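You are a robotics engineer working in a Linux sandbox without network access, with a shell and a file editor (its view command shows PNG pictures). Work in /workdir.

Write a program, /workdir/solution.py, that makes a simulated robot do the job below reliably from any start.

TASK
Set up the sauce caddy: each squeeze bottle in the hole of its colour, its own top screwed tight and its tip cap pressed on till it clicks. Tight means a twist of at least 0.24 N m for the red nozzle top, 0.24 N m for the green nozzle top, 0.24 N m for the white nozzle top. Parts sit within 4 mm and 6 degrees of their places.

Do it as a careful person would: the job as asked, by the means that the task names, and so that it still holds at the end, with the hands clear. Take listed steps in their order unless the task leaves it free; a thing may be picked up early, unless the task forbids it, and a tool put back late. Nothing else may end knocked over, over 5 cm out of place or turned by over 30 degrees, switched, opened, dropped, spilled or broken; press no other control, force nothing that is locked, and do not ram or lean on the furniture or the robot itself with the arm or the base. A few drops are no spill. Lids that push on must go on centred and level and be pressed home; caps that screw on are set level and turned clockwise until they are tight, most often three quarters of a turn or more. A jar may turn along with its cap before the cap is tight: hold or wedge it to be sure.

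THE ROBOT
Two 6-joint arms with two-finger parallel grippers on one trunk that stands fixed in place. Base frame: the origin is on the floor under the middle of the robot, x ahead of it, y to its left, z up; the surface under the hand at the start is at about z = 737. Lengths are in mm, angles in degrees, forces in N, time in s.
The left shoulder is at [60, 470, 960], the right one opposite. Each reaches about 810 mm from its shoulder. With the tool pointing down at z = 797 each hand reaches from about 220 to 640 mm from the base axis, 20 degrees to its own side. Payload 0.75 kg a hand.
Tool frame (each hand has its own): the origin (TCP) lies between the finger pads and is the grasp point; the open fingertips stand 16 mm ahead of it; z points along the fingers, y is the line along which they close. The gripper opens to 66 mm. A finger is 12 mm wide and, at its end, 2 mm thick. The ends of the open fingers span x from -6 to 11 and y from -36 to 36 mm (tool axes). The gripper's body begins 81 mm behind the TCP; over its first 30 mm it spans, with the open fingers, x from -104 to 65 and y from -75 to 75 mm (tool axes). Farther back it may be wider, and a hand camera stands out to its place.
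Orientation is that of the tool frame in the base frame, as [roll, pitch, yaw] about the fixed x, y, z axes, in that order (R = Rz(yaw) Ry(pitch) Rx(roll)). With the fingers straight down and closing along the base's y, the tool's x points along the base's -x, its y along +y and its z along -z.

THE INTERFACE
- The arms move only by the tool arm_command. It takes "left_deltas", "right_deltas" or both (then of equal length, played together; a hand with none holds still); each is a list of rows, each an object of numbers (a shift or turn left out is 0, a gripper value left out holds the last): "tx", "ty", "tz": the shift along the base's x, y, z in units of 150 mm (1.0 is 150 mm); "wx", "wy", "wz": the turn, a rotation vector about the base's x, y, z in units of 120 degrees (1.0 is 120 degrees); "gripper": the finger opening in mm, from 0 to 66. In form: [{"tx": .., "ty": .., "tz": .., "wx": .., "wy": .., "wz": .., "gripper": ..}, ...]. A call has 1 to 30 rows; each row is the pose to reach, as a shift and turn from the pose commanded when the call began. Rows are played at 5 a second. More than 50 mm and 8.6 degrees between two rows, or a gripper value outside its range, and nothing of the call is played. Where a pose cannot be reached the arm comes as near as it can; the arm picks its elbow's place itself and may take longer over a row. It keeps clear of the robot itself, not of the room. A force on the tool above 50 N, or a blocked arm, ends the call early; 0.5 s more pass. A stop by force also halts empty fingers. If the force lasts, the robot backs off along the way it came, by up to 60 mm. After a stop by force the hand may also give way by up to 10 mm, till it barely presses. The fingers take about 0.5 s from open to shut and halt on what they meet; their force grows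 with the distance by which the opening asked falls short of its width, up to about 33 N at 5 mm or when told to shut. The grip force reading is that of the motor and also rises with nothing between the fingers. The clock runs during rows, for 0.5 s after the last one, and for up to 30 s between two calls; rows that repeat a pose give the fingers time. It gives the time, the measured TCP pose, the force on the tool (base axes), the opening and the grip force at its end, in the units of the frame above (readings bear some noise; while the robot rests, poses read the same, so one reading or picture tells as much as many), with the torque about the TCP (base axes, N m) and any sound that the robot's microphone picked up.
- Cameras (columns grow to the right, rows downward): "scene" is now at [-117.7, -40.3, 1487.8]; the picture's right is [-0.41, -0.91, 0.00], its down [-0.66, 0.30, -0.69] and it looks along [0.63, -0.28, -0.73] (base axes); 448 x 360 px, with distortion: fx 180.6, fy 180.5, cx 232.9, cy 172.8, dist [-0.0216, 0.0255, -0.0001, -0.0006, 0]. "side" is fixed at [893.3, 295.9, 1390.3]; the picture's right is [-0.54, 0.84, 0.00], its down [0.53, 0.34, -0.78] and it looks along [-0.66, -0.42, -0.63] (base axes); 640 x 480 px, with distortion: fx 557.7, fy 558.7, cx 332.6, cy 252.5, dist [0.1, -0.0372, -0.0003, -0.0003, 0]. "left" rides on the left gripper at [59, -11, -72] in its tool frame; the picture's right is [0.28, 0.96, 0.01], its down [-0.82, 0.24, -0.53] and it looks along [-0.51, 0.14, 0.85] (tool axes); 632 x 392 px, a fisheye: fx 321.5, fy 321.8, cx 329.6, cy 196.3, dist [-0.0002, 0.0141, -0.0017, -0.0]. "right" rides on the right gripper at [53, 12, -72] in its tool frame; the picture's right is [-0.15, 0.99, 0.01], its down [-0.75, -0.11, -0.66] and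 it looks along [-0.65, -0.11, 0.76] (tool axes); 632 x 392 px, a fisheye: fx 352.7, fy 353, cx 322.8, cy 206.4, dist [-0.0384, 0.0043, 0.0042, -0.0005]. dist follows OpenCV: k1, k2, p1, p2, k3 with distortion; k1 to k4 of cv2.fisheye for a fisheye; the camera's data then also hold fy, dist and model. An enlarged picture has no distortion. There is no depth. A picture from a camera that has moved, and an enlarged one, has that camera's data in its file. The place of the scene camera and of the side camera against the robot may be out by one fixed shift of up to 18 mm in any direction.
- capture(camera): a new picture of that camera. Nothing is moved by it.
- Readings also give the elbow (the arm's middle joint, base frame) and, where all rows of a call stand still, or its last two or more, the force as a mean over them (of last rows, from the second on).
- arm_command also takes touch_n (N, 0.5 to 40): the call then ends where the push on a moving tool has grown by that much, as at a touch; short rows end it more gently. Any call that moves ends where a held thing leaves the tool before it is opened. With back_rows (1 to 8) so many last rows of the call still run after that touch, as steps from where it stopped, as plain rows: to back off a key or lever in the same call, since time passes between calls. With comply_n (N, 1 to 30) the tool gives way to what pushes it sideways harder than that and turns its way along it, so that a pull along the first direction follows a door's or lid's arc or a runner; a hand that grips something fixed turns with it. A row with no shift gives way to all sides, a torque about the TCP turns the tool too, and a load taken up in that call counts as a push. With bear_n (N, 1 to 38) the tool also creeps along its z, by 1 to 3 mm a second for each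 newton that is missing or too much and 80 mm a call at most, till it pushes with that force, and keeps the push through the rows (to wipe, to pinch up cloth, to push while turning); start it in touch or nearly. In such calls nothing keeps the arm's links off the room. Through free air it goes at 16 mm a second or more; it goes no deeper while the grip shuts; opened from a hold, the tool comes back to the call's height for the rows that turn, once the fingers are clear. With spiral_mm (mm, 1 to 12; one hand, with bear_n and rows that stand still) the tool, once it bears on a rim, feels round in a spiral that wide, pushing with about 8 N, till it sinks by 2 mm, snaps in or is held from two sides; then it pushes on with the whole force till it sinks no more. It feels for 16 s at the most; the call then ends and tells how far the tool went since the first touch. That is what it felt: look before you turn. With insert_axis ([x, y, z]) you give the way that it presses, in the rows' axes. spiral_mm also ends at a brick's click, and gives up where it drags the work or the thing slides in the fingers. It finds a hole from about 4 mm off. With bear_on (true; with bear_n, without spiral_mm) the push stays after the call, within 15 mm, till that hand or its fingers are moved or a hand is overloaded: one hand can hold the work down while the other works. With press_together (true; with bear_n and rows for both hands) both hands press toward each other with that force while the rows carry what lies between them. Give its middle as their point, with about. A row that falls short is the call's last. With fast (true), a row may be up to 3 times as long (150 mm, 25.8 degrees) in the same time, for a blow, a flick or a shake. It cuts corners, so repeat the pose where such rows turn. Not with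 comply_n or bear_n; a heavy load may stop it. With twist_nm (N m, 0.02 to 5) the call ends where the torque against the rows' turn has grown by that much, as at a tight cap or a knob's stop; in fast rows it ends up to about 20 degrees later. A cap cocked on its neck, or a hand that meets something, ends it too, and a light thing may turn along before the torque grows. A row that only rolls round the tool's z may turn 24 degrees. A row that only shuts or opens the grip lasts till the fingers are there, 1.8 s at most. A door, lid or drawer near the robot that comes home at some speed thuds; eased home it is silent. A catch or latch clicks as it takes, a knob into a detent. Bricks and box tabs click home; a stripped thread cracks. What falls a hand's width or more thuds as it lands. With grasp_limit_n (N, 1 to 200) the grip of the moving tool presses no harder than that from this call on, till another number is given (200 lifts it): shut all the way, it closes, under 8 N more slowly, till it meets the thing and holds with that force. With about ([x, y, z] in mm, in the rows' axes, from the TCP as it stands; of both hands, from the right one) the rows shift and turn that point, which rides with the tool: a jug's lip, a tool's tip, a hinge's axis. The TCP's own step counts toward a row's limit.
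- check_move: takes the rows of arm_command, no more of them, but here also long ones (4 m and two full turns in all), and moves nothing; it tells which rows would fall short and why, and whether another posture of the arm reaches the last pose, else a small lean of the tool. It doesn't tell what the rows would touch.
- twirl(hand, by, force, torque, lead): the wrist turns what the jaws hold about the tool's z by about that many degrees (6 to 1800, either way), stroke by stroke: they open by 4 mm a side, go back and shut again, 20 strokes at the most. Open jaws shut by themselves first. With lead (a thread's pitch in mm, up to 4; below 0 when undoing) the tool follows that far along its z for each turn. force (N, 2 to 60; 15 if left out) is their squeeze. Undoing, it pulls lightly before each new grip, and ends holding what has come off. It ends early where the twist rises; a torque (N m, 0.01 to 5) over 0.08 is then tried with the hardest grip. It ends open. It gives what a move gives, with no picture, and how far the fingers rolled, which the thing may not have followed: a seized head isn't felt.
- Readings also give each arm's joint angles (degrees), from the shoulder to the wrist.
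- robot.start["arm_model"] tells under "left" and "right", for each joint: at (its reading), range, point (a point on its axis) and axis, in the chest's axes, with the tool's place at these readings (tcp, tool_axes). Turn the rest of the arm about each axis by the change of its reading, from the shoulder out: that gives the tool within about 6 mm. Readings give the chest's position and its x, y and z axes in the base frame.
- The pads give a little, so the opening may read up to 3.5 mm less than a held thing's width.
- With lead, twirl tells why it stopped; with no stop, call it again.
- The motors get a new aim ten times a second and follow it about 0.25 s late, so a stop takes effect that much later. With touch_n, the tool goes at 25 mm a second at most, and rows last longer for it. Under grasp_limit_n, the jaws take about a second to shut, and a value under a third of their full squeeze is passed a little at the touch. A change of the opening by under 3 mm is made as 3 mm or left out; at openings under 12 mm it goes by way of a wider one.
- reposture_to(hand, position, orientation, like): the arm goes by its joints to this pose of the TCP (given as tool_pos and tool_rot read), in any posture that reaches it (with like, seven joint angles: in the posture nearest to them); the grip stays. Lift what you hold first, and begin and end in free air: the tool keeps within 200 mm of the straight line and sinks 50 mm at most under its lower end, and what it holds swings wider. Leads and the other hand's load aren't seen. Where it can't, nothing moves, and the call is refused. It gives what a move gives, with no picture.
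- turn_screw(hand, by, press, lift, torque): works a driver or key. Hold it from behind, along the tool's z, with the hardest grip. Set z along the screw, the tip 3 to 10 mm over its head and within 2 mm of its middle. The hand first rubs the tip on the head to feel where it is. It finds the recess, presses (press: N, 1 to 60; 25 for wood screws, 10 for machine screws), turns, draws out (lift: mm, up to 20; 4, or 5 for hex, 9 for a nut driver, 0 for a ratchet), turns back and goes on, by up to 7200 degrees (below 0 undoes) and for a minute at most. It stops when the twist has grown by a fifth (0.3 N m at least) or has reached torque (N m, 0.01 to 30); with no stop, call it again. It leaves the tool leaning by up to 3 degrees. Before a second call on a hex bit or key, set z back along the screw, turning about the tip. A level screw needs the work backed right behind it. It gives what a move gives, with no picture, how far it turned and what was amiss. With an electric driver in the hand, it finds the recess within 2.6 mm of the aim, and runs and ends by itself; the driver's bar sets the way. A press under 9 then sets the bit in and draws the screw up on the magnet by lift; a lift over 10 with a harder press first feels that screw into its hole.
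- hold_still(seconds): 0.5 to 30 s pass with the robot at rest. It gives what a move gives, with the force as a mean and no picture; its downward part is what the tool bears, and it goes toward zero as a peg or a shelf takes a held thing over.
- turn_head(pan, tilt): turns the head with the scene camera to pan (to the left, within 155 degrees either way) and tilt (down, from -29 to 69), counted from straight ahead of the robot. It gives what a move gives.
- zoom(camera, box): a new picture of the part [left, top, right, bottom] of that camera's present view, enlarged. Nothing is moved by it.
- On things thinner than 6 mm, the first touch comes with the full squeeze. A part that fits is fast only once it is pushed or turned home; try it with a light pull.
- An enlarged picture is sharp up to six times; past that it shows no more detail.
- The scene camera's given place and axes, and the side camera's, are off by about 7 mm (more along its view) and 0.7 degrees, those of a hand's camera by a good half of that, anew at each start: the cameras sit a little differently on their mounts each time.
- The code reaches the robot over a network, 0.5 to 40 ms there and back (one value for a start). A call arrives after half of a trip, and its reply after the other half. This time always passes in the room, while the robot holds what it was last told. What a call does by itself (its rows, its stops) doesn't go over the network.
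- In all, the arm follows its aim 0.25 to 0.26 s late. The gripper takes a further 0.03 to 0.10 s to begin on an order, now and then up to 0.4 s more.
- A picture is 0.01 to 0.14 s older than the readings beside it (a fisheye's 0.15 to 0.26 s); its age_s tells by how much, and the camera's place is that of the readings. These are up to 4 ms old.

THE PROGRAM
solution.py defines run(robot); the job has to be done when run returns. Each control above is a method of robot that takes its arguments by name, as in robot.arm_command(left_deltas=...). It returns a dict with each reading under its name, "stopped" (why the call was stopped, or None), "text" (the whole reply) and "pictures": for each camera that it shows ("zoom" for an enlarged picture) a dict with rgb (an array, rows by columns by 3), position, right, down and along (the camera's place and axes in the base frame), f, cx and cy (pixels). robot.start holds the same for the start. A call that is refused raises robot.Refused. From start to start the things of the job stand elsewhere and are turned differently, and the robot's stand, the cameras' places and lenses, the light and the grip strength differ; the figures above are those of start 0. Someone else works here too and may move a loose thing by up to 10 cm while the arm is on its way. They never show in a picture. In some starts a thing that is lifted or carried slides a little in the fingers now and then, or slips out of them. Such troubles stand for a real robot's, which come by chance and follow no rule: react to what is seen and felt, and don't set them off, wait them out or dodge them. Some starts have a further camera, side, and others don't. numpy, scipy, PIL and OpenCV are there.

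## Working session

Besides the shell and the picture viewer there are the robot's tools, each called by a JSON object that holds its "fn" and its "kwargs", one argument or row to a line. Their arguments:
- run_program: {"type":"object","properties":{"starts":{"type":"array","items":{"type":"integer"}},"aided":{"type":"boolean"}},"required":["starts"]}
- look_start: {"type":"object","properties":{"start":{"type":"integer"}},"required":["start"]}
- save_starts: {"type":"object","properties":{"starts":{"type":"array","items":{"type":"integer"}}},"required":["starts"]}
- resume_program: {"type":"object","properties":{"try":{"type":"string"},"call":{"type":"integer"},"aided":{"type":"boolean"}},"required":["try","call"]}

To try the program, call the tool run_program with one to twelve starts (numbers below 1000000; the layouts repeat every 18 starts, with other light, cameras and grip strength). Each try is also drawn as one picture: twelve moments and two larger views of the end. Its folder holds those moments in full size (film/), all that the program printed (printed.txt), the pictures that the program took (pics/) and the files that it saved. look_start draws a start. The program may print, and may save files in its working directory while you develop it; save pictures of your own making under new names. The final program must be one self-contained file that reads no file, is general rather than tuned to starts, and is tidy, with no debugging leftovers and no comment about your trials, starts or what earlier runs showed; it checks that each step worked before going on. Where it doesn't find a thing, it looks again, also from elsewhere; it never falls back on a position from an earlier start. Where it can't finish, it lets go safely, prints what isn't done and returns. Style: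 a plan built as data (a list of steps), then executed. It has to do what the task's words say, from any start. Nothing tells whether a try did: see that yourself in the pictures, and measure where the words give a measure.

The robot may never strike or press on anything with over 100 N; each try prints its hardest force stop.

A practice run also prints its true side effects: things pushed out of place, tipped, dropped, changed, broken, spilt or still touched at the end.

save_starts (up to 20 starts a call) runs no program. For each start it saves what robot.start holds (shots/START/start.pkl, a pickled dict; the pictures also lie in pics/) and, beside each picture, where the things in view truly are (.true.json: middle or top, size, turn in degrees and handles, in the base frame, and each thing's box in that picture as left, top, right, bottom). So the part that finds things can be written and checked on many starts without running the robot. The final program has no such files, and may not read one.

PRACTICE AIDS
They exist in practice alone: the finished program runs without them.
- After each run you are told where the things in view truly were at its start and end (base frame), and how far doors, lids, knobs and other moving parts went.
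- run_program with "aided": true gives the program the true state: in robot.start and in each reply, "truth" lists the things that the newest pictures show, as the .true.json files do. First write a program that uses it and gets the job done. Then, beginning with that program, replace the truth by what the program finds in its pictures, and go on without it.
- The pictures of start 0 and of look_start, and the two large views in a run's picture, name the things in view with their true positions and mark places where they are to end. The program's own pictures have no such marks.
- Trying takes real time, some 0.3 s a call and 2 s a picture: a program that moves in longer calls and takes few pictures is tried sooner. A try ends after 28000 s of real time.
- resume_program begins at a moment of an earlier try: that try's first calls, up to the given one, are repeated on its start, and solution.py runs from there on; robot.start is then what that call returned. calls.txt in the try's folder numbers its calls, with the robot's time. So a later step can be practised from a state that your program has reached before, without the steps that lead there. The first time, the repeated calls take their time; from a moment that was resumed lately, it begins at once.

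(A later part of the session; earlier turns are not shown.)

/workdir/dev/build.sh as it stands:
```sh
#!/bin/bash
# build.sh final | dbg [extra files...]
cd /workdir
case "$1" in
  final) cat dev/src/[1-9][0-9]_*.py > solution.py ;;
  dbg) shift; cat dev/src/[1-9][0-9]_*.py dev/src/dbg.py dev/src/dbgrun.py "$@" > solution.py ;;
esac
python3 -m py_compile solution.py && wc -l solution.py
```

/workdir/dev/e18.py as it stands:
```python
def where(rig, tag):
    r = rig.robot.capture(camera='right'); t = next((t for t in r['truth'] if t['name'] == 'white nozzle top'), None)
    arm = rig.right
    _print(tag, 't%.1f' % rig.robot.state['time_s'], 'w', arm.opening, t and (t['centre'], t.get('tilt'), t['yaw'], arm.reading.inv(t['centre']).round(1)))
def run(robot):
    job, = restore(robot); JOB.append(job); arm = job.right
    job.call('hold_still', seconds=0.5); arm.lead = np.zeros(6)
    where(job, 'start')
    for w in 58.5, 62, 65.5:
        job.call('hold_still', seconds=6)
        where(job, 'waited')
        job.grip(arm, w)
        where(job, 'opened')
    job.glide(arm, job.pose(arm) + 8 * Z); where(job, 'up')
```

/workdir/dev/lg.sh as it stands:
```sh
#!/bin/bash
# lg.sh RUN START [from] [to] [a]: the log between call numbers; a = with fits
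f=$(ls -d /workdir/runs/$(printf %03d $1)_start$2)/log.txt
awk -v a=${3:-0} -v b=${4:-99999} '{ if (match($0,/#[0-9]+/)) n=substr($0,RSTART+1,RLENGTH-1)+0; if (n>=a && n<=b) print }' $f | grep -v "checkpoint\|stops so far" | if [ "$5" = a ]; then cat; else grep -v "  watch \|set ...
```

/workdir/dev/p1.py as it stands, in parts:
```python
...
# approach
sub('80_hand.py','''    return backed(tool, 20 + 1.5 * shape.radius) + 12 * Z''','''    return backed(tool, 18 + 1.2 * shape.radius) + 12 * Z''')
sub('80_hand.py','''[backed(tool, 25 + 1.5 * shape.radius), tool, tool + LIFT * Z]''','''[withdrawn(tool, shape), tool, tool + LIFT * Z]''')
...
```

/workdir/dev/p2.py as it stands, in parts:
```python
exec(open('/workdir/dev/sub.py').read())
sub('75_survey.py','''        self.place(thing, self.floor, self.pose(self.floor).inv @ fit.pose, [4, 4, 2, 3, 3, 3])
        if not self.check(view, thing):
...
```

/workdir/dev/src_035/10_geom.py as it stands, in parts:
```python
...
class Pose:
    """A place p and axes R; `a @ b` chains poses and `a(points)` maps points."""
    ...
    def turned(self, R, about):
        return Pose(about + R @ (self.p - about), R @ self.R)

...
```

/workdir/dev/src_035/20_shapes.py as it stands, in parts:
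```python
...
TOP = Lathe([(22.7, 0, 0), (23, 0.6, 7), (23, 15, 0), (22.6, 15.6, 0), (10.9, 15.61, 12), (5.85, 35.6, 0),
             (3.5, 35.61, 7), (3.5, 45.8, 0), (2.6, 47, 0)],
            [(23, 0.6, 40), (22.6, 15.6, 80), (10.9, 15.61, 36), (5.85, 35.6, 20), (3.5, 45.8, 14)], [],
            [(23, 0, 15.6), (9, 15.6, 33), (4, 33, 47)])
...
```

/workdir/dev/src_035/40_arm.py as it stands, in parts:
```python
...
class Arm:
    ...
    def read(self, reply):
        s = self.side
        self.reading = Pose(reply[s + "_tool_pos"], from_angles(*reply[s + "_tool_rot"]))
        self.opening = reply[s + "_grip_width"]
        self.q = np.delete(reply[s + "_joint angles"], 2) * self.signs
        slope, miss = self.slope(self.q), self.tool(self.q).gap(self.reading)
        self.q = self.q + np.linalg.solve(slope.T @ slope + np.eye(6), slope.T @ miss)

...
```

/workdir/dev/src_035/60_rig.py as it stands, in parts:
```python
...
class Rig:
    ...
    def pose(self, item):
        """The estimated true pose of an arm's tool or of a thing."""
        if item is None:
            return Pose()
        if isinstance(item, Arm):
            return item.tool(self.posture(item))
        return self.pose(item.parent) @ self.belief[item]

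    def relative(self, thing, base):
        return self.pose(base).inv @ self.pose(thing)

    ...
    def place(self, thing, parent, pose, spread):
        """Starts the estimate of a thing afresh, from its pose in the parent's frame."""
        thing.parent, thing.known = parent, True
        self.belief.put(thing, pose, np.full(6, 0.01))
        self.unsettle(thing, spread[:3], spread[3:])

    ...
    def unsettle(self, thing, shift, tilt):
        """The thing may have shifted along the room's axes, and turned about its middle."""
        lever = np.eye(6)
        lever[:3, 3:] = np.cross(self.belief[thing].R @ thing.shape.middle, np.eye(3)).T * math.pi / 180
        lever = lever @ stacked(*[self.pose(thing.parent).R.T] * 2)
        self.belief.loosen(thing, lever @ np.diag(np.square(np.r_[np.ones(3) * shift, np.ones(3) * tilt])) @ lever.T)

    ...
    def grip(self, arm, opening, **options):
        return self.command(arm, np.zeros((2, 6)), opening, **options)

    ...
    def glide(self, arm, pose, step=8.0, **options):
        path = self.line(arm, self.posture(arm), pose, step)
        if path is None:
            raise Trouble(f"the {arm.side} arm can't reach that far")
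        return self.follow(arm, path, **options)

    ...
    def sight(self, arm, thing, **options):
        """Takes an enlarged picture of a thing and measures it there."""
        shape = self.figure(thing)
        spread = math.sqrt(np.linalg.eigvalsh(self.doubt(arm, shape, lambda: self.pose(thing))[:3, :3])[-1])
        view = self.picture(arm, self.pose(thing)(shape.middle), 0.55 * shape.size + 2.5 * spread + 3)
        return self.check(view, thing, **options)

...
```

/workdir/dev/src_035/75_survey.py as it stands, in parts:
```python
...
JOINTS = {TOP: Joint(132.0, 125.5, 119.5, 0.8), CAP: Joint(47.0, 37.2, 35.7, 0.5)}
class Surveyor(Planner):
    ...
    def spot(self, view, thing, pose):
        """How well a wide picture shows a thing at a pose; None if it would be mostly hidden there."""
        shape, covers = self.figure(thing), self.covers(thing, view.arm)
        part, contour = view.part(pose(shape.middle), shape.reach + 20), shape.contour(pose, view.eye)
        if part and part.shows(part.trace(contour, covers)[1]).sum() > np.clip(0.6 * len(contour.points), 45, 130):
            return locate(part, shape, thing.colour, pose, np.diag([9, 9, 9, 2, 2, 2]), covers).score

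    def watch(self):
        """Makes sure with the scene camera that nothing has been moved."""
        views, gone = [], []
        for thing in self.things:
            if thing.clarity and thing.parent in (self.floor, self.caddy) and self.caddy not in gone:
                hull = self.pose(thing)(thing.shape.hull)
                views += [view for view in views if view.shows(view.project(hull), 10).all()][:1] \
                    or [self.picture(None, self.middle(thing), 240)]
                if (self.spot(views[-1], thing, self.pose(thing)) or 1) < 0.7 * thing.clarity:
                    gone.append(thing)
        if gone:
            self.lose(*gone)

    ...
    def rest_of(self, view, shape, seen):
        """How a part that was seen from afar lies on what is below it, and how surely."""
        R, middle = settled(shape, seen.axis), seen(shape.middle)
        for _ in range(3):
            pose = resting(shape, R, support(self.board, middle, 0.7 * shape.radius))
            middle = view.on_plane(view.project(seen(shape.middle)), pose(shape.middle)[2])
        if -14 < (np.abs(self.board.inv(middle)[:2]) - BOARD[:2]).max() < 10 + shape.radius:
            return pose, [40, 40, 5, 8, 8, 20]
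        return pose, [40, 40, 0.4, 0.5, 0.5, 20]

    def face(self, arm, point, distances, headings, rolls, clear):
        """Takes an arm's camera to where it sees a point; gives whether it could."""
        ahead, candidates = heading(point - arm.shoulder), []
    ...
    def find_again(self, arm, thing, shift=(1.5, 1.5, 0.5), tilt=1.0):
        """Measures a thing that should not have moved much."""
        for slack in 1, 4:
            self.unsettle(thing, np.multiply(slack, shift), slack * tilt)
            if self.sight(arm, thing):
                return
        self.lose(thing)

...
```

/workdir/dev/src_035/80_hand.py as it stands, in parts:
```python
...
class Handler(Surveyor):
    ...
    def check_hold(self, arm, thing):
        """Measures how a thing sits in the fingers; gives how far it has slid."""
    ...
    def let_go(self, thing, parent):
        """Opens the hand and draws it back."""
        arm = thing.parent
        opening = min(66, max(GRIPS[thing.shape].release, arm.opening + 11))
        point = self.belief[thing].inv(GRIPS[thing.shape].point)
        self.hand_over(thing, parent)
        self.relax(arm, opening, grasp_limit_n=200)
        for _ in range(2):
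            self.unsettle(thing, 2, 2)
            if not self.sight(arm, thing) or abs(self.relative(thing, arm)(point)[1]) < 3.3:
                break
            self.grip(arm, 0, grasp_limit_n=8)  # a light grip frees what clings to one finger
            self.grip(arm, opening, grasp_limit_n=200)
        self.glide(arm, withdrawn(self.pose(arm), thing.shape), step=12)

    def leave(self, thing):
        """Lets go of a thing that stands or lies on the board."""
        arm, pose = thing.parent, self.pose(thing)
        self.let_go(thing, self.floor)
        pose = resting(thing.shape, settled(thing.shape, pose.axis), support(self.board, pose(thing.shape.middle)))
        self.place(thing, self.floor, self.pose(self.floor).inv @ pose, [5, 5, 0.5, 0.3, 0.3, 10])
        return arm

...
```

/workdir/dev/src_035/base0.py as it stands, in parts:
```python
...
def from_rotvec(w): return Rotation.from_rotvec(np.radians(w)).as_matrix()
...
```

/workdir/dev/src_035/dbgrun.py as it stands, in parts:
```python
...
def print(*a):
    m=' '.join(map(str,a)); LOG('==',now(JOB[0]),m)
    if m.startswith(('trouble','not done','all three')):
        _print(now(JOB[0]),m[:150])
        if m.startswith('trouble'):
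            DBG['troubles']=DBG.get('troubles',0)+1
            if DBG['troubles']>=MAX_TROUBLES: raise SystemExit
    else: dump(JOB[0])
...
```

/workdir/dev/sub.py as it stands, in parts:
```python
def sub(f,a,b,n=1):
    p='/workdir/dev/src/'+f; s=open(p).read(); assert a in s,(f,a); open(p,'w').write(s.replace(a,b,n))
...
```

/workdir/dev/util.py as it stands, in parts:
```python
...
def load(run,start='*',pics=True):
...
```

```bash
cd /workdir && python3 - <<'E'
s=open('dev/e18.py').read()
s=s[:s.index("    for w in")]+'''    p0 = job.pose(arm)
    for ax in (0, 1):
      for a in (12, -12):
        tip = p0([3, 27.5, 16])
        job.glide(arm, p0.turned(Rotation.from_rotvec(np.radians(a) * p0.R[:, ax]).as_matrix(), tip) + (6 * Z if ax == 0 and a < 0 else 0), step=12); where(job, 'tilt %d %d' % (ax, a))
        job.glide(arm, p0, step=12); where(job, 'back')
        job.grip(arm, 61); where(job, 'opened')
        job.grip(arm, 55)
    job.glide(arm, job.pose(arm) + 8 * Z); where(job, 'up')
'''
open('dev/e19.py','w').write(s)
E
head -30 dev/src/10_geom.py; grep -n "^def \|^class " dev/src/10_geom.py; grep -n "class Fingers" -A22 dev/src/20_shapes.py; grep -n "^TOP\|^CAP\|^BOTTLE" -A3 dev/src/20_shapes.py
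```

```text
import math
from collections import Counter, namedtuple
from contextlib import contextmanager, suppress
from functools import partial
from itertools import groupby, permutations, product

import cv2
import numpy as np


# ---------------------------------------------------------------- geometry (mm, degrees)

X, Y, Z = np.eye(3)


def norm(v):
    return float(np.linalg.norm(v))


def unit(v):
    v = np.asarray(v, float)
    return v / (np.linalg.norm(v, axis=-1, keepdims=True) + 1e-12)


def wrap(angle):
    return (angle + 180.0) % 360.0 - 180.0


def heading(v):
    return math.degrees(math.atan2(v[1], v[0]))
16:def norm(v):
20:def unit(v):
25:def wrap(angle):
29:def heading(v):
33:def angle(a, b):
37:def turn(vector):
42:def turn_vector(R):
47:def swing(a, b):
52:def axis_turn(first, second, deg):
60:def ry(deg):
64:def rz(deg):
68:class Pose:
102:def from_angles(roll, pitch, yaw):
106:def to_angles(R):
110:def pointing(azimuth, tilt, roll=0.0):
148:class Fingers:
149-    """The edges of both fingers that their own camera sees against the background."""
150-    EDGES = [((8.5, -0.07, 15.3), (-1.3, -0.12, 15.3), 6, (0, 1, -1)),
151-             ((-1.3, -0.12, 15.3), (-19.35, 4.94, -35), 20, (1, 1, 0)),
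152-             ((8.5, 2.04, 15.3), (14.03, 14.08, -12), 16, (-1, -1, 0))]
153-    SECTIONS = np.array([(-62, -28, 24, 6, 32), (-35, -20, 21, 4, 26), (-12, -12, 15, 2, 15), (16, -2, 9, -0.3, 2.4)])
154-    CORNERS = np.array([[(x, y, z) for x in (x0, x1) for y in (y0, y1)] for z, x0, x1, y0, y1 in SECTIONS])
155-    middle, size, reach = np.zeros(3), 50.0, 95.0
156-
157-    def __init__(self, opening):
158-        parts, self.opening = [], opening
159-        for (a, b, n, inward), side in product(self.EDGES, ([1, 1, 1], [1, -1, 1])):
160-            a, b = (a + Y * opening / 2) * side, (b + Y * opening / 2) * side
161-            parts.append((np.linspace(a, b, n + 2)[1:-1], [unit(b - a)] * n, [np.multiply(inward, side)] * n))
162-        self.points, self.tangents, self.inward = (np.vstack(column) for column in zip(*parts))
163-
164-    def contour(self, pose, eye):
165-        return Contour(pose(self.points), self.tangents @ pose.R.T, self.inward @ pose.R.T)
166-
167-    def hides(self, pose, eye, points, margin=0.0):
168-        points = pose.inv(points)
169-        way = unit(pose.inv(eye) - points)
170-        steps = ((-20 * Z - points) * way).sum(1)[:, None] + np.linspace(-70, 70, 90)
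177:BOTTLE = Lathe([(27, 0, 28), (27, 104, 1), (26.1, 107.5, 6), (19, 116, 7), (19, 132, 0)],
178-               [(27, 0, 40), (19, 116, 30), (19, 132, 60), (17.7, 132.01, 30)], [(27, 104, 50), (26.1, 107.5, 50)],
179-               [(27, 0, 112), (19, 112, 132)])
180:TOP = Lathe([(22.7, 0, 0), (23, 0.6, 7), (23, 15, 0), (22.6, 15.6, 0), (10.9, 15.61, 12), (5.85, 35.6, 0),
181-             (3.5, 35.61, 7), (3.5, 45.8, 0), (2.6, 47, 0)],
182-            [(23, 0.6, 40), (22.6, 15.6, 80), (10.9, 15.61, 36), (5.85, 35.6, 20), (3.5, 45.8, 14)], [],
183-            [(23, 0, 15.6), (9, 15.6, 33), (4, 33, 47)])
184:CAP = Lathe([(7, 0, 14), (7, 12.8, 3), (6.7, 15.3, 3), (5.6, 17.3, 0), (0, 17.31, 0)],
185-            [(7, 0, 40), (3.7, -0.01, 16), (7, 12.8, 10), (5.6, 17.3, 36)], [], [(7, 0, 17.3)])
186-CADDY = Caddy()
187-
```

```bash
cd /workdir && sed -i 's/Rotation.from_rotvec(np.radians(a) \* p0.R\[:, ax\]).as_matrix()/turn(a * p0.R[:, ax])/' dev/e19.py && sed -n 37,41p dev/src/10_geom.py && dev/build.sh dbg runs/035_start47/ck_688.txt dev/e19.py
```

```text
def turn(vector):
    """Rotation matrix of a rotation vector."""
    return cv2.Rodrigues(np.radians(np.asarray(vector, float)))[0]


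2497 solution.py
```

{"fn": "resume_program", "kwargs": {
  "try": "035_start47",
  "call": 710,
  "aided": true
}}

```text
start 47: the program ran to its end; ended at 1035 s after 32 calls; force stops 0; side effects: none; picture: runs/037_start47/film.png
truly, at the start (base frame, mm): wooden sauce caddy middle [562.0, -38.0, 779.0], turned -96.0 degrees; red squeeze bottle middle [374.0, 87.0, 812.0], turned 147.0 degrees; green squeeze bottle middle [406.0, 160.0, 812.0], turned 125.0 degrees; white squeeze bottle middle [477.0, 296.0, 812.0], turned 144.0 degrees; red nozzle top middle [334.0, -162.0, 770.0], turned 139.0 degrees; red tip cap middle [548.0, -398.0, 753.0], turned 22.0 degrees; green nozzle top middle [404.0, -304.0, 770.0], turned 176.0 degrees; green tip cap middle [464.0, -294.0, 753.0], turned 162.0 degrees; white nozzle top middle [373.0, -6.0, 770.0], turned -129.0 degrees; white tip cap middle [383.0, -395.0, 753.0], turned 56.0 degrees; yellow drying board middle [476.0, -43.0, 741.0], turned -95.0 degrees
truly, at the end (base frame, mm): wooden sauce caddy middle [562.0, -38.0, 779.0], turned -96.0 degrees; red squeeze bottle middle [583.0, 41.0, 820.0], turned -145.0 degrees; green squeeze bottle middle [573.0, -38.0, 820.0], turned 120.0 degrees; white squeeze bottle middle [477.0, 297.0, 812.0], turned 144.0 degrees; red nozzle top middle [583.0, 41.0, 897.0], turned -11.0 degrees; red tip cap middle [583.0, 41.0, 919.0], turned -55.0 degrees; green nozzle top middle [573.0, -38.0, 897.0], turned -5.0 degrees; green tip cap middle [573.0, -38.0, 919.0], turned -143.0 degrees; white nozzle top middle [512.0, -424.0, 770.0], turned -170.0 degrees; white tip cap middle [384.0, -395.0, 753.0], turned -33.0 degrees; yellow drying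 board middle [476.0, -42.0, 741.0], turned -95.0 degrees; sauce caddy leaflet middle [801.0, -101.0, 869.0], turned -105.0 degrees
start t1011.7 w 54.8 ([514.0, -425.0, 771.0], 0, -169.0, array([ 6.9,  2.9, -3.9]))
tilt 0 12 t1013.4 w 54.8 ([519.0, -424.0, 774.0], 12, -168.0, array([ 4.2,  3.3, -2.9]))
back t1015.1 w 54.8 ([514.0, -424.0, 770.0], 0, -170.0, array([ 8.9,  2.7, -1.9]))
opened t1016.3 w 60.8 ([514.0, -424.0, 770.0], 0, -170.0, array([ 9.1,  2.9, -2. ]))
tilt 0 -12 t1018.9 w 55.0 ([512.0, -424.0, 770.0], 0, -170.0, array([12.2,  3.4,  0.1]))
back t1020.6 w 54.8 ([512.0, -424.0, 770.0], 0, -170.0, array([ 7.5,  0.8, -4.9]))
opened t1021.8 w 60.8 ([512.0, -424.0, 770.0], 0, -170.0, array([ 7.3,  0.4, -5.2]))
tilt 1 12 t1024.4 w 54.8 ([512.0, -424.0, 770.0], 0, -170.0, array([12.7, -1.9,  0.4]))
back t1026.3 w 54.8 ([512.0, -424.0, 770.0], 0, -170.0, array([ 7.2,  1.5, -3.3]))
opened t1027.3 w 60.8 ([512.0, -424.0, 770.0], 0, -170.0, array([ 7.2,  1.8, -3.7]))
tilt 1 -12 t1030.1 w 54.8 ([512.0, -424.0, 770.0], 0, -170.0, array([ 2.8,  5.5, -6.6]))
back t1032.1 w 54.8 ([512.0, -424.0, 770.0], 0, -170.0, array([ 7.3,  1.9, -2.7]))
opened t1033.2 w 60.8 ([512.0, -424.0, 770.0], 0, -170.0, array([ 7.7,  1.7, -2.4]))
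up t1035.5 w 54.8 ([512.0, -424.0, 770.0], 0, -170.0, array([7.5, 1.4, 6.3]))
```

```bash
cd /workdir && python3 - <<'E'
s=open('dev/e18.py').read()
s=s[:s.index("    for w in")]+'''    p0 = job.pose(arm)
    job.glide(arm, p0 + -2.5 * Z); where(job, 'down')
    job.grip(arm, 61); where(job, 'opened')
    job.glide(arm, job.pose(arm) + 8 * Z); where(job, 'up')
'''
open('dev/e19.py','w').write(s)
E
dev/build.sh dbg runs/035_start47/ck_688.txt dev/e19.py; dev/lg.sh 32 16 0 9999 a | grep -n "let_go\|trouble" | head; ls runs/032_start16/ck*
```

```text
2492 solution.py
85: #68 t175 let_go red cap at [-19.7 -309.3 7.2] lean 89.7 q[27. 29. 111. -2. 41. -95.]
106: #91 t243 let_go white bottle at [22.5 342. 1.8] lean 0.3 q[-33. 31. 97. 36. 72. 51.]
127: #119 t319 let_go green top at [48.6 -293.7 13.9] lean 1.2 q[15. 43. 83. 17. 66. 49.]
134:== #124 t322 trouble: the green top is not where it should be
152:== #138 t349 trouble: the green top is not where it should be
186: #167 t408 let_go green bottle at [-76.7 -103.9 0.7] lean 0.3 q[-70. 54. 57. 39. 50. 107.]
208:== #188 t446 trouble: the green top is not where it should be
213: #192 t454 let_go green bottle at [-75.9 -104.1 -0.2] lean 0.6 q[-53. 55. 88. 30. -51. -19.]
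233:== #209 t486 trouble: the red top is not where it should be
256:== #230 t538 trouble: the red top is nowhere to be seen
runs/032_start16/ck_10.txt
runs/032_start16/ck_135.txt
runs/032_start16/ck_149.txt
runs/032_start16/ck_152.txt
runs/032_start16/ck_171.txt
runs/032_start16/ck_184.txt
runs/032_start16/ck_206.txt
runs/032_start16/ck_220.txt
runs/032_start16/ck_241.txt
runs/032_start16/ck_40.txt
runs/032_start16/ck_48.txt
```

{"fn": "resume_program", "kwargs": {
  "try": "035_start47",
  "call": 710,
  "aided": true
}}

```text
start 47: the program ran to its end; ended at 1015 s after 8 calls; force stops 0; side effects: none; picture: runs/038_start47/film.png
truly, at the start (base frame, mm): wooden sauce caddy middle [562.0, -38.0, 779.0], turned -96.0 degrees; red squeeze bottle middle [374.0, 87.0, 812.0], turned 147.0 degrees; green squeeze bottle middle [406.0, 160.0, 812.0], turned 125.0 degrees; white squeeze bottle middle [477.0, 296.0, 812.0], turned 144.0 degrees; red nozzle top middle [334.0, -162.0, 770.0], turned 139.0 degrees; red tip cap middle [548.0, -398.0, 753.0], turned 22.0 degrees; green nozzle top middle [404.0, -304.0, 770.0], turned 176.0 degrees; green tip cap middle [464.0, -294.0, 753.0], turned 162.0 degrees; white nozzle top middle [373.0, -6.0, 770.0], turned -129.0 degrees; white tip cap middle [383.0, -395.0, 753.0], turned 56.0 degrees; yellow drying board middle [476.0, -43.0, 741.0], turned -95.0 degrees
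truly, at the end (base frame, mm): wooden sauce caddy middle [562.0, -38.0, 779.0], turned -96.0 degrees; red squeeze bottle middle [583.0, 41.0, 820.0], turned -145.0 degrees; green squeeze bottle middle [573.0, -38.0, 820.0], turned 120.0 degrees; white squeeze bottle middle [477.0, 297.0, 812.0], turned 144.0 degrees; red nozzle top middle [583.0, 41.0, 897.0], turned -11.0 degrees; red tip cap middle [583.0, 41.0, 919.0], turned -55.0 degrees; green nozzle top middle [573.0, -38.0, 897.0], turned -5.0 degrees; green tip cap middle [573.0, -38.0, 919.0], turned -143.0 degrees; white nozzle top middle [516.0, -425.0, 770.0], turned -169.0 degrees; white tip cap middle [384.0, -395.0, 753.0], turned -33.0 degrees; yellow drying board middle [476.0, -42.0, 741.0], turned -95.0 degrees; sauce caddy leaflet middle [801.0, -101.0, 869.0], turned -105.0 degrees
start t1011.7 w 54.8 ([514.0, -425.0, 771.0], 0, -169.0, array([ 6.9,  2.9, -3.9]))
down t1012.8 w 54.8 ([516.0, -425.0, 770.0], 0, -169.0, array([ 7. ,  3.3, -5.1]))
opened t1013.9 w 60.8 ([516.0, -425.0, 770.0], 0, -169.0, array([ 7. ,  3.3, -5.1]))
up t1015.3 w 60.8 ([516.0, -425.0, 770.0], 0, -169.0, array([7.5, 5.5, 0.4]))
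```

```bash
cd /workdir && cat > dev/t15.py <<'E'
import sys; exec(open('/workdir/dev/util.py').read())
for d in sorted(glob.glob('/workdir/runs/03[45]_*')):
    run,st=int(d.split('/')[-1][:3]),d.split('start')[-1]
    L=load(run,st,False); log=open(d+'/log.txt').read().split('\n')
    for i,(n,kw,r) in enumerate(L):
        if kw.get('grasp_limit_n')==8:
            side='left' if 'left_deltas' in kw else 'right'
            print(run,st,i,side,r[side+'_grip_width'],[l.strip()[:90] for l in log if l.strip().startswith('v') and any('#%d '%k in l for k in (i-1,i+2))])
E
python3 dev/t15.py
```

```text
35 39 131 left 53.3 ['v034 #130 left red bottle ok 0.79 n208 s2.0 moved [ 3.9 -1.5  0.3  0.4 -0.2 -0.9] d120 0.5', 'v035 #133 left red bottle ok 0.82 n206 s1.4 moved [-2.5  1.3 -0.2 -0.2 -0.5 -1. ] d120 0.5']
35 45 628 left 51.9 ['v134 #627 left red bottle ok 0.68 n142 s4.9 moved [ -8.4   2.1  -1.5  -0.8   6.8 -10. ] d1', 'v135 #630 left red bottle ok 0.76 n138 s1.2 moved [-1.1  0.4  0.3  2.1  1.8  8.8] d124 0.4']
35 45 631 left 51.8 ['v135 #630 left red bottle ok 0.76 n138 s1.2 moved [-1.1  0.4  0.3  2.1  1.8  8.8] d124 0.4']
35 47 401 right 51.5 ['v083 #400 right red bottle ok 0.72 n148 s2.8 moved [-0.5 -4.5 -3.   3.  -0.7 -2.9] d127 0.', 'v084 #403 right red bottle ok 0.69 n148 s0.5 moved [ 0.9  0.5 -0.2 -0.1 -0.1 -0.2] d129 0.']
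35 47 404 right 51.5 ['v084 #403 right red bottle ok 0.69 n148 s0.5 moved [ 0.9  0.5 -0.2 -0.1 -0.1 -0.2] d129 0.']
35 47 712 right 44.0 ['v133 #711 right white top ok 0.72 n183 s2.6 moved [ 5.3  0.   0.2  0.1  0.5 -0. ] d84 0.4s', 'v134 #714 right white top ok 0.72 n183 s0.2 moved [ 0.1 -0.3 -0.1 -0.  -0.3  6.4] d84 0.4s']
35 47 715 right 44.0 ['v134 #714 right white top ok 0.72 n183 s0.2 moved [ 0.1 -0.3 -0.1 -0.  -0.3  6.4] d84 0.4s']
```

```bash
cd /workdir && dev/lg.sh 35 45 620 640 a | cut -c1-150; echo; dev/lg.sh 35 47 394 410 a | cut -c1-150; echo; dev/lg.sh 35 39 126 137 a | cut -c1-150
```

```text
 #620 t900 travel -> left [-48. 45. 66. -46. 67. -84.]
 watch 2 1.0s cc:- gb:- wb:63/62 rt:74/73 wt:73/70 rc:56/55 wc:49/51
 v133 #623 left red bottle ok 0.86 n138 s0.2 moved [-0.1 0.2 -0.1 0.1 0.1 -0.3] d122 0.4s
 err [-1.4 -0.3 2. ] tilt 1/0.5
 #623 t900 check_hold -> red bottle slid 0.5 mid [-20.9 -0.1 23.4] ax [0.67 0. -0.74] w52.0
 settle left (4, 2, 1.5) [-1.8 -1. -0.7] -> [-1.8 -1. -0.7 -0. 0. 0. ] in 0 miss 0.6
 #625 t905 let_go red bottle at [-100.9 -32.4 -0.1] lean 0.6 q[-48. 47. 68. -47. 63. -82.]
 v134 #627 left red bottle ok 0.68 n142 s4.9 moved [-8.4 2.1 -1.5 -0.8 6.8 -10. ] d124 0.4s
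 err [-9. 1. 0.7] tilt 0/7.2
 v135 #630 left red bottle ok 0.76 n138 s1.2 moved [-1.1 0.4 0.3 2.1 1.8 8.8] d124 0.4s
 err [-10. 1.4 1. ] tilt 0/9.2
 v136 #634 left red bottle ok 0.67 n216 s1.9 moved [2.6 -0.3 -0.8 -0.9 0.1 -0.5] d177 0.4s
 err [-1.9 0.6 2.4] tilt 0/0.4
== #634 t915 hold the red bottle
 #634 t915 take red bottle left c17 q[-56. 45. 111. 17. -58. -7.] tilt 81
 #638 t931 travel -> left [-54. 39. 123. 18. -63. -6.]
 watch 2 1.6s cc:81/80 rb:71/73 gb:79/79 wb:- rt:72/73 wt:71/70 rc:56/55 wc:49/51

 v082 #396 right red bottle ok 0.71 n123 s0.4 moved [0. 0.3 0.4 0.2 -0.1 -4.1] d124 0.4s
 err [-2.3 -3.6 -4.4] tilt 3/0.2
 #396 t581 check_hold -> red bottle slid 0.8 mid [-20.2 1.6 25.8] ax [0.63 -0.03 -0.78] w52.0
 settle right (4, 2, 1.5) [-1. 1.2 -0.5] -> [-1. 1.2 -0.5 0.2 -0.1 0. ] in 0 miss 0.5
 #398 t585 let_go red bottle at [-15.8 -92.5 1.3] lean 0.5 q[32. 56. 47. 39. 96. 62.]
 v083 #400 right red bottle ok 0.72 n148 s2.8 moved [-0.5 -4.5 -3. 3. -0.7 -2.9] d127 0.5s
 err [-3.1 -3.5 -4.2] tilt 0/2.8
 v084 #403 right red bottle ok 0.69 n148 s0.5 moved [0.9 0.5 -0.2 -0.1 -0.1 -0.2] d129 0.5s
 err [-3.3 -4. -4.4] tilt 0/2.7
 v085 #407 right red bottle ok 0.75 n218 s4.5 moved [-0.1 -6.5 -3.8 0. 1.6 -3. ] d180 0.4s
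 err [-3.8 -5.1 0.8] tilt 0/0.9
== #407 t595 hold the red bottle
 #407 t595 take red bottle left c11 q[-45. 60. 70. 64. -51. -45.] tilt 81
 #409 t605 travel -> right [9. -21. 97. 0. 103. -1.]
 watch 3 1.5s cc:82/80 rb:68/71 gb:80/76 wb:62/64 rt:75/77 wt:62/68 rc:61/68 wc:56/57

 v033 #126 left red bottle ok 0.77 n202 s0.5 moved [-0.1 0.5 -0.1 0.7 0.1 0.7] d121 0.5s
 err [-2.6 -1.9 4.7] tilt 2/0.6
 #126 t177 check_hold -> red bottle slid 1.7 mid [-18.9 -1.4 23.5] ax [0.65 0.03 -0.76] w52.2
 settle left (4, 2, 1.5) [-0.1 -1.5 -0.1] -> [-0.1 -1.5 -0.1 -0.1 0. -0. ] in 0 miss 0.4
 #128 t182 let_go red bottle at [92.2 328. -0.1] lean 0.3 q[-34. 41. 80. 46. 73. 61.]
 v034 #130 left red bottle ok 0.79 n208 s2.0 moved [3.9 -1.5 0.3 0.4 -0.2 -0.9] d120 0.5s
 err [-1.2 -2.9 5.1] tilt 0/0.8
 v035 #133 left red bottle ok 0.82 n206 s1.4 moved [-2.5 1.3 -0.2 -0.2 -0.5 -1. ] d120 0.5s
 err [-0.6 -2.6 4.9] tilt 0/1.0
 v036 #135 left red bottle ok 0.80 n206 s1.4 moved [0.5 -0.5 0.6 0.1 -0.8 8.4] d177 0.5s
 err [-1.8 -2.4 4.5] tilt 0/0.4
 #135 t188 shift green top
 #135 t188 take green top right c31 q[49. 44. 79. 0. 57. 69.] tilt 0
 #136 t198 travel -> left [-9. -21. 97. -0. 103. 1.]
 watch 6 1.8s cc:77/78 rb:74/70 gb:75/73 wb:60/60 rt:78/77 gt:75/76 wt:66/66 rc:61/62 gc:61/63 wc:54/60
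```

```bash
cd /workdir
python3 - <<'E'
exec(open('/workdir/dev/sub.py').read())
sub('80_hand.py','''        for _ in range(2):
            self.unsettle(thing, 2, 2)
            if not self.sight(arm, thing) or abs(self.relative(thing, arm)(point)[1]) < 3.3:
                break
            self.grip(arm, 0, grasp_limit_n=8)  # a light grip frees what clings to one finger
            self.grip(arm, opening, grasp_limit_n=200)
''','''        for _ in range(3):
            self.unsettle(thing, 2, 2)
            aside = self.relative(thing, arm)(point)[1] if self.sight(arm, thing) else 0
            if abs(aside) < 3.3:
                break
            tool = self.pose(arm)
            self.glide(arm, tool + -2.5 * Z)  # a dip strips off what clings to one finger
            self.glide(arm, tool @ Pose(math.copysign(3.3, aside) * Y))
''')
sub('75_survey.py','''                if (self.spot(views[-1], thing, self.pose(thing)) or 1) < 0.7 * thing.clarity:
''','''                share = 0.5 if thing.shape in JOINTS else 0.7
                if (self.spot(views[-1], thing, self.pose(thing)) or 1) < share * thing.clarity:
''')
E
dev/lg.sh 35 46 480 600 | cut -c1-150 | head -50; echo; dev/lg.sh 35 36 120 200 | cut -c1-150 | head -30
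```

```text
 #485 t637 check_hold -> red bottle slid 0.8 mid [25.5 0.5 17.7] ax [-0.8 -0.01 -0.59] w51.8
 #488 t643 let_go red bottle at [-107.7 -195. 6. ] lean 0.9 q[-62. 57. 54. -48. 24. 55.]
== #492 t646 hold the red bottle
 #492 t646 take red bottle left c5 q[-67. 60. 71. 6. -33. -4.] tilt 82
 #508 t670 take -> width 51.8
 #509 t670 check_hold -> red bottle slid 1.0 mid [14.7 -0.4 7. ] ax [-0.98 -0. -0.2 ] w51.8
== #509 t670 set the red top on
 #509 t670 take red top right c28 q[34. 17. 133. 0. 29. 33.] tilt 0
 #522 t691 take -> width 44.8
 #524 t692 check_hold -> red top slid 1.3 mid [3.2 0.1 -4. ] ax [-0.01 0.01 -1. ] w44.8
 #530 t698 check_hold -> red top slid 0.4 mid [3.4 0.2 -4.2] ax [-0.01 0.01 -1. ] w44.8
 #532 t701 check_hold -> red top slid 0.2 mid [3.5 0.2 -4.3] ax [-0.01 0.01 -1. ] w44.8
 #542 t716 trace short by [-1.9 -2. -7.6 -0.5 0.7 0. ] F [1.0, 1.1, 20.5] 
 #543 t716 check_hold -> red top slid 1.3 mid [3. 0.1 -4.3] ax [-0.03 0.01 -1. ] w44.3
 #543 t716 sits_on -> False red top [2.3 -0.7 132.2] lean 0.2 (<129.0)
 #545 t718 check_hold -> red top slid 0.1 mid [2.9 0.2 -4.3] ax [-0.03 0.01 -1. ] w44.3
 #552 t730 trace short by [1. -0. -1.2 0.3 -0.2 0.1] F [2.6, 1.9, 12.2] 
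 #553 t730 check_hold -> red top slid 1.1 mid [3. 0. -4.1] ax [-0.01 0.01 -1. ] w44.3
 #553 t730 sits_on -> True red top [-0.3 0.7 125.5] lean 0.5 (<129.0)
 #553 t730 sits_on -> True red top [-0.3 0.7 125.5] lean 0.5 (<126.5)
 #553 t730 let_go red top at [-0.3 0.7 125.5] lean 0.5 q[46. 12. 108. -2. 58. 37.]
 #558 t734 sits_on -> True red top [-0. 0.4 125.4] lean 0.1 (<130.0)
== #558 t734 screw the red top tight
== #558 t734 trouble: the red top can't be turned where it is
 #566 t742 check_hold -> red bottle slid 1.0 mid [14.8 -0.4 6.9] ax [-0.98 -0.01 -0.2 ] w51.6
 #566 t742 let_go red bottle at [-109.3 -195.4 2.1] lean 0.3 q[-66. 59. 71. 5. -28. -6.]
== #585 t762 stand the red bottle at a work place
 #585 t762 take red bottle right c4 q[27. 15. 125. 61. 44. -120.] tilt 40
 #596 t784 take -> width 52.1
 #598 t786 check_hold -> red bottle slid 1.5 mid [23.6 0.2 25.2] ax [-0.63 -0.01 -0.78] w52.1

 #123 t168 check_hold -> white top slid 0.1 mid [2.9 0.1 -5.9] ax [-0.01 0. -1. ] w44.4
 #125 t173 let_go white top at [32.1 -355.8 -2. ] lean 0.9 q[13. 33. 103. 5. 46. 79.]
 #129 t176 take green bottle left c6 q[-25. 16. 123. -69. 29. 104.] tilt 40
 #147 t200 take -> width 52.5
 #149 t202 check_hold -> green bottle slid 1.1 mid [22.8 -0.2 25.5] ax [-0.64 0.01 -0.77] w52.5
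 #155 t206 check_hold -> green bottle slid 0.2 mid [22.8 -0.2 25.5] ax [-0.64 0.01 -0.77] w52.5
 #158 t212 let_go green bottle at [-73.6 -35.1 1.5] lean 0.5 q[-50. 39. 83. -46. 38. 80.]
== #162 t215 hold the green bottle
== #162 t215 trouble: the green bottle can't be held where it stands
== #178 t233 stand the green bottle at a work place
 #178 t233 take green bottle left c1 q[-68. 40. 80. 47. 41. -79.] tilt 40
 #191 t259 take -> width 51.4
 #193 t261 check_hold -> green bottle slid 0.8 mid [23.7 -0.4 24. ] ax [-0.66 -0. -0.75] w51.4
 #199 t263 check_hold -> green bottle slid 0.3 mid [23.9 -0.4 23.9] ax [-0.66 -0. -0.75] w51.4
```

```bash
cd /workdir && python3 - <<'E'
s=open('dev/e18.py').read()
s=s[:s.index("    for w in")]+'''    top = job.kits['white'].top
    R = np.diag([1., -1, -1])
    job.place(top, arm, Pose(np.array([4.7, 0, -5]) - R @ TOP.middle, R), [1, 1, 1, 2, 2, 2])
    job.check_hold(arm, top)
    job.find_again(job.leave(top), top, 0.3, 0.2)
    where(job, 'left')
'''
open('dev/e19.py','w').write(s)
E
dev/build.sh dbg runs/035_start47/ck_688.txt dev/e19.py; awk 'length>120{print FILENAME":"FNR": "$0}' dev/src/[1-9][0-9]_*.py
```

```text
2497 solution.py
dev/src/30_view.py:241:         return refine(view, shape, colour, start, Pose(middle - axes @ shape.middle, axes), firmness, coarse, covers), axes
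dev/src/30_view.py:247:     fit, axes = max([refined(start, start.R, coarseness(view, shape, guess)) for start in guesses[:1] + starts], key=merit)
dev/src/60_rig.py:209:             middle = np.clip(lens.project(at), np.minimum(half, lens.size / 2), np.maximum(lens.size - half, lens.size / 2))
dev/src/70_plan.py:61:                 pad = self.caution + 3 * (thing.parent is self.floor and not thing.inspected and thing.shape is not CADDY)
dev/src/75_survey.py:188:             if seen < 3 and self.face(arm, self.middle(self.caddy), (280, 340, 400), (off, off - 15, off + 15), [roll], 45):
dev/src/80_hand.py:61:             holds += [(10, hold_at(CAP, 9, pointing(0, tilt, roll))) for tilt in (0, 25, 110, 135, 170) for roll in (0, 180)]
dev/src/80_hand.py:63:         return [(cost, hold) for cost, hold in holds if min(Solid(hold, *box).distance(hull).min() for box in Arm.BODY) > 8]
dev/src/80_hand.py:242:         others = [other for other in self.things[1:] if other.known and other.parent is self.floor and other is not thing]
```

{"fn": "resume_program", "kwargs": {
  "try": "035_start47",
  "call": 709,
  "aided": true
}}

```text
start 47: the program ran to its end; ended at 1020 s after 14 calls; force stops 0; side effects: none; picture: runs/039_start47/film.png
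truly, at the start (base frame, mm): wooden sauce caddy middle [562.0, -38.0, 779.0], turned -96.0 degrees; red squeeze bottle middle [374.0, 87.0, 812.0], turned 147.0 degrees; green squeeze bottle middle [406.0, 160.0, 812.0], turned 125.0 degrees; white squeeze bottle middle [477.0, 296.0, 812.0], turned 144.0 degrees; red nozzle top middle [334.0, -162.0, 770.0], turned 139.0 degrees; red tip cap middle [548.0, -398.0, 753.0], turned 22.0 degrees; green nozzle top middle [404.0, -304.0, 770.0], turned 176.0 degrees; green tip cap middle [464.0, -294.0, 753.0], turned 162.0 degrees; white nozzle top middle [373.0, -6.0, 770.0], turned -129.0 degrees; white tip cap middle [383.0, -395.0, 753.0], turned 56.0 degrees; yellow drying board middle [476.0, -43.0, 741.0], turned -95.0 degrees
truly, at the end (base frame, mm): wooden sauce caddy middle [562.0, -38.0, 779.0], turned -96.0 degrees; red squeeze bottle middle [583.0, 41.0, 820.0], turned -145.0 degrees; green squeeze bottle middle [573.0, -38.0, 820.0], turned 120.0 degrees; white squeeze bottle middle [477.0, 297.0, 812.0], turned 144.0 degrees; red nozzle top middle [583.0, 41.0, 897.0], turned -11.0 degrees; red tip cap middle [583.0, 41.0, 919.0], turned -55.0 degrees; green nozzle top middle [573.0, -38.0, 897.0], turned -5.0 degrees; green tip cap middle [573.0, -38.0, 919.0], turned -143.0 degrees; white nozzle top middle [513.0, -425.0, 770.0], turned -169.0 degrees; white tip cap middle [384.0, -395.0, 753.0], turned -33.0 degrees; yellow drying board middle [476.0, -42.0, 741.0], turned -95.0 degrees; sauce caddy leaflet middle [801.0, -101.0, 869.0], turned -105.0 degrees
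start t1010.8 w 43.8 ([509.0, -424.0, 771.0], 0, -169.0, array([ 7.3, -2.3, -4. ]))
left t1019.6 w 54.8 ([513.0, -425.0, 770.0], 0, -169.0, array([ 3.2,  1.2, 46.9]))
```

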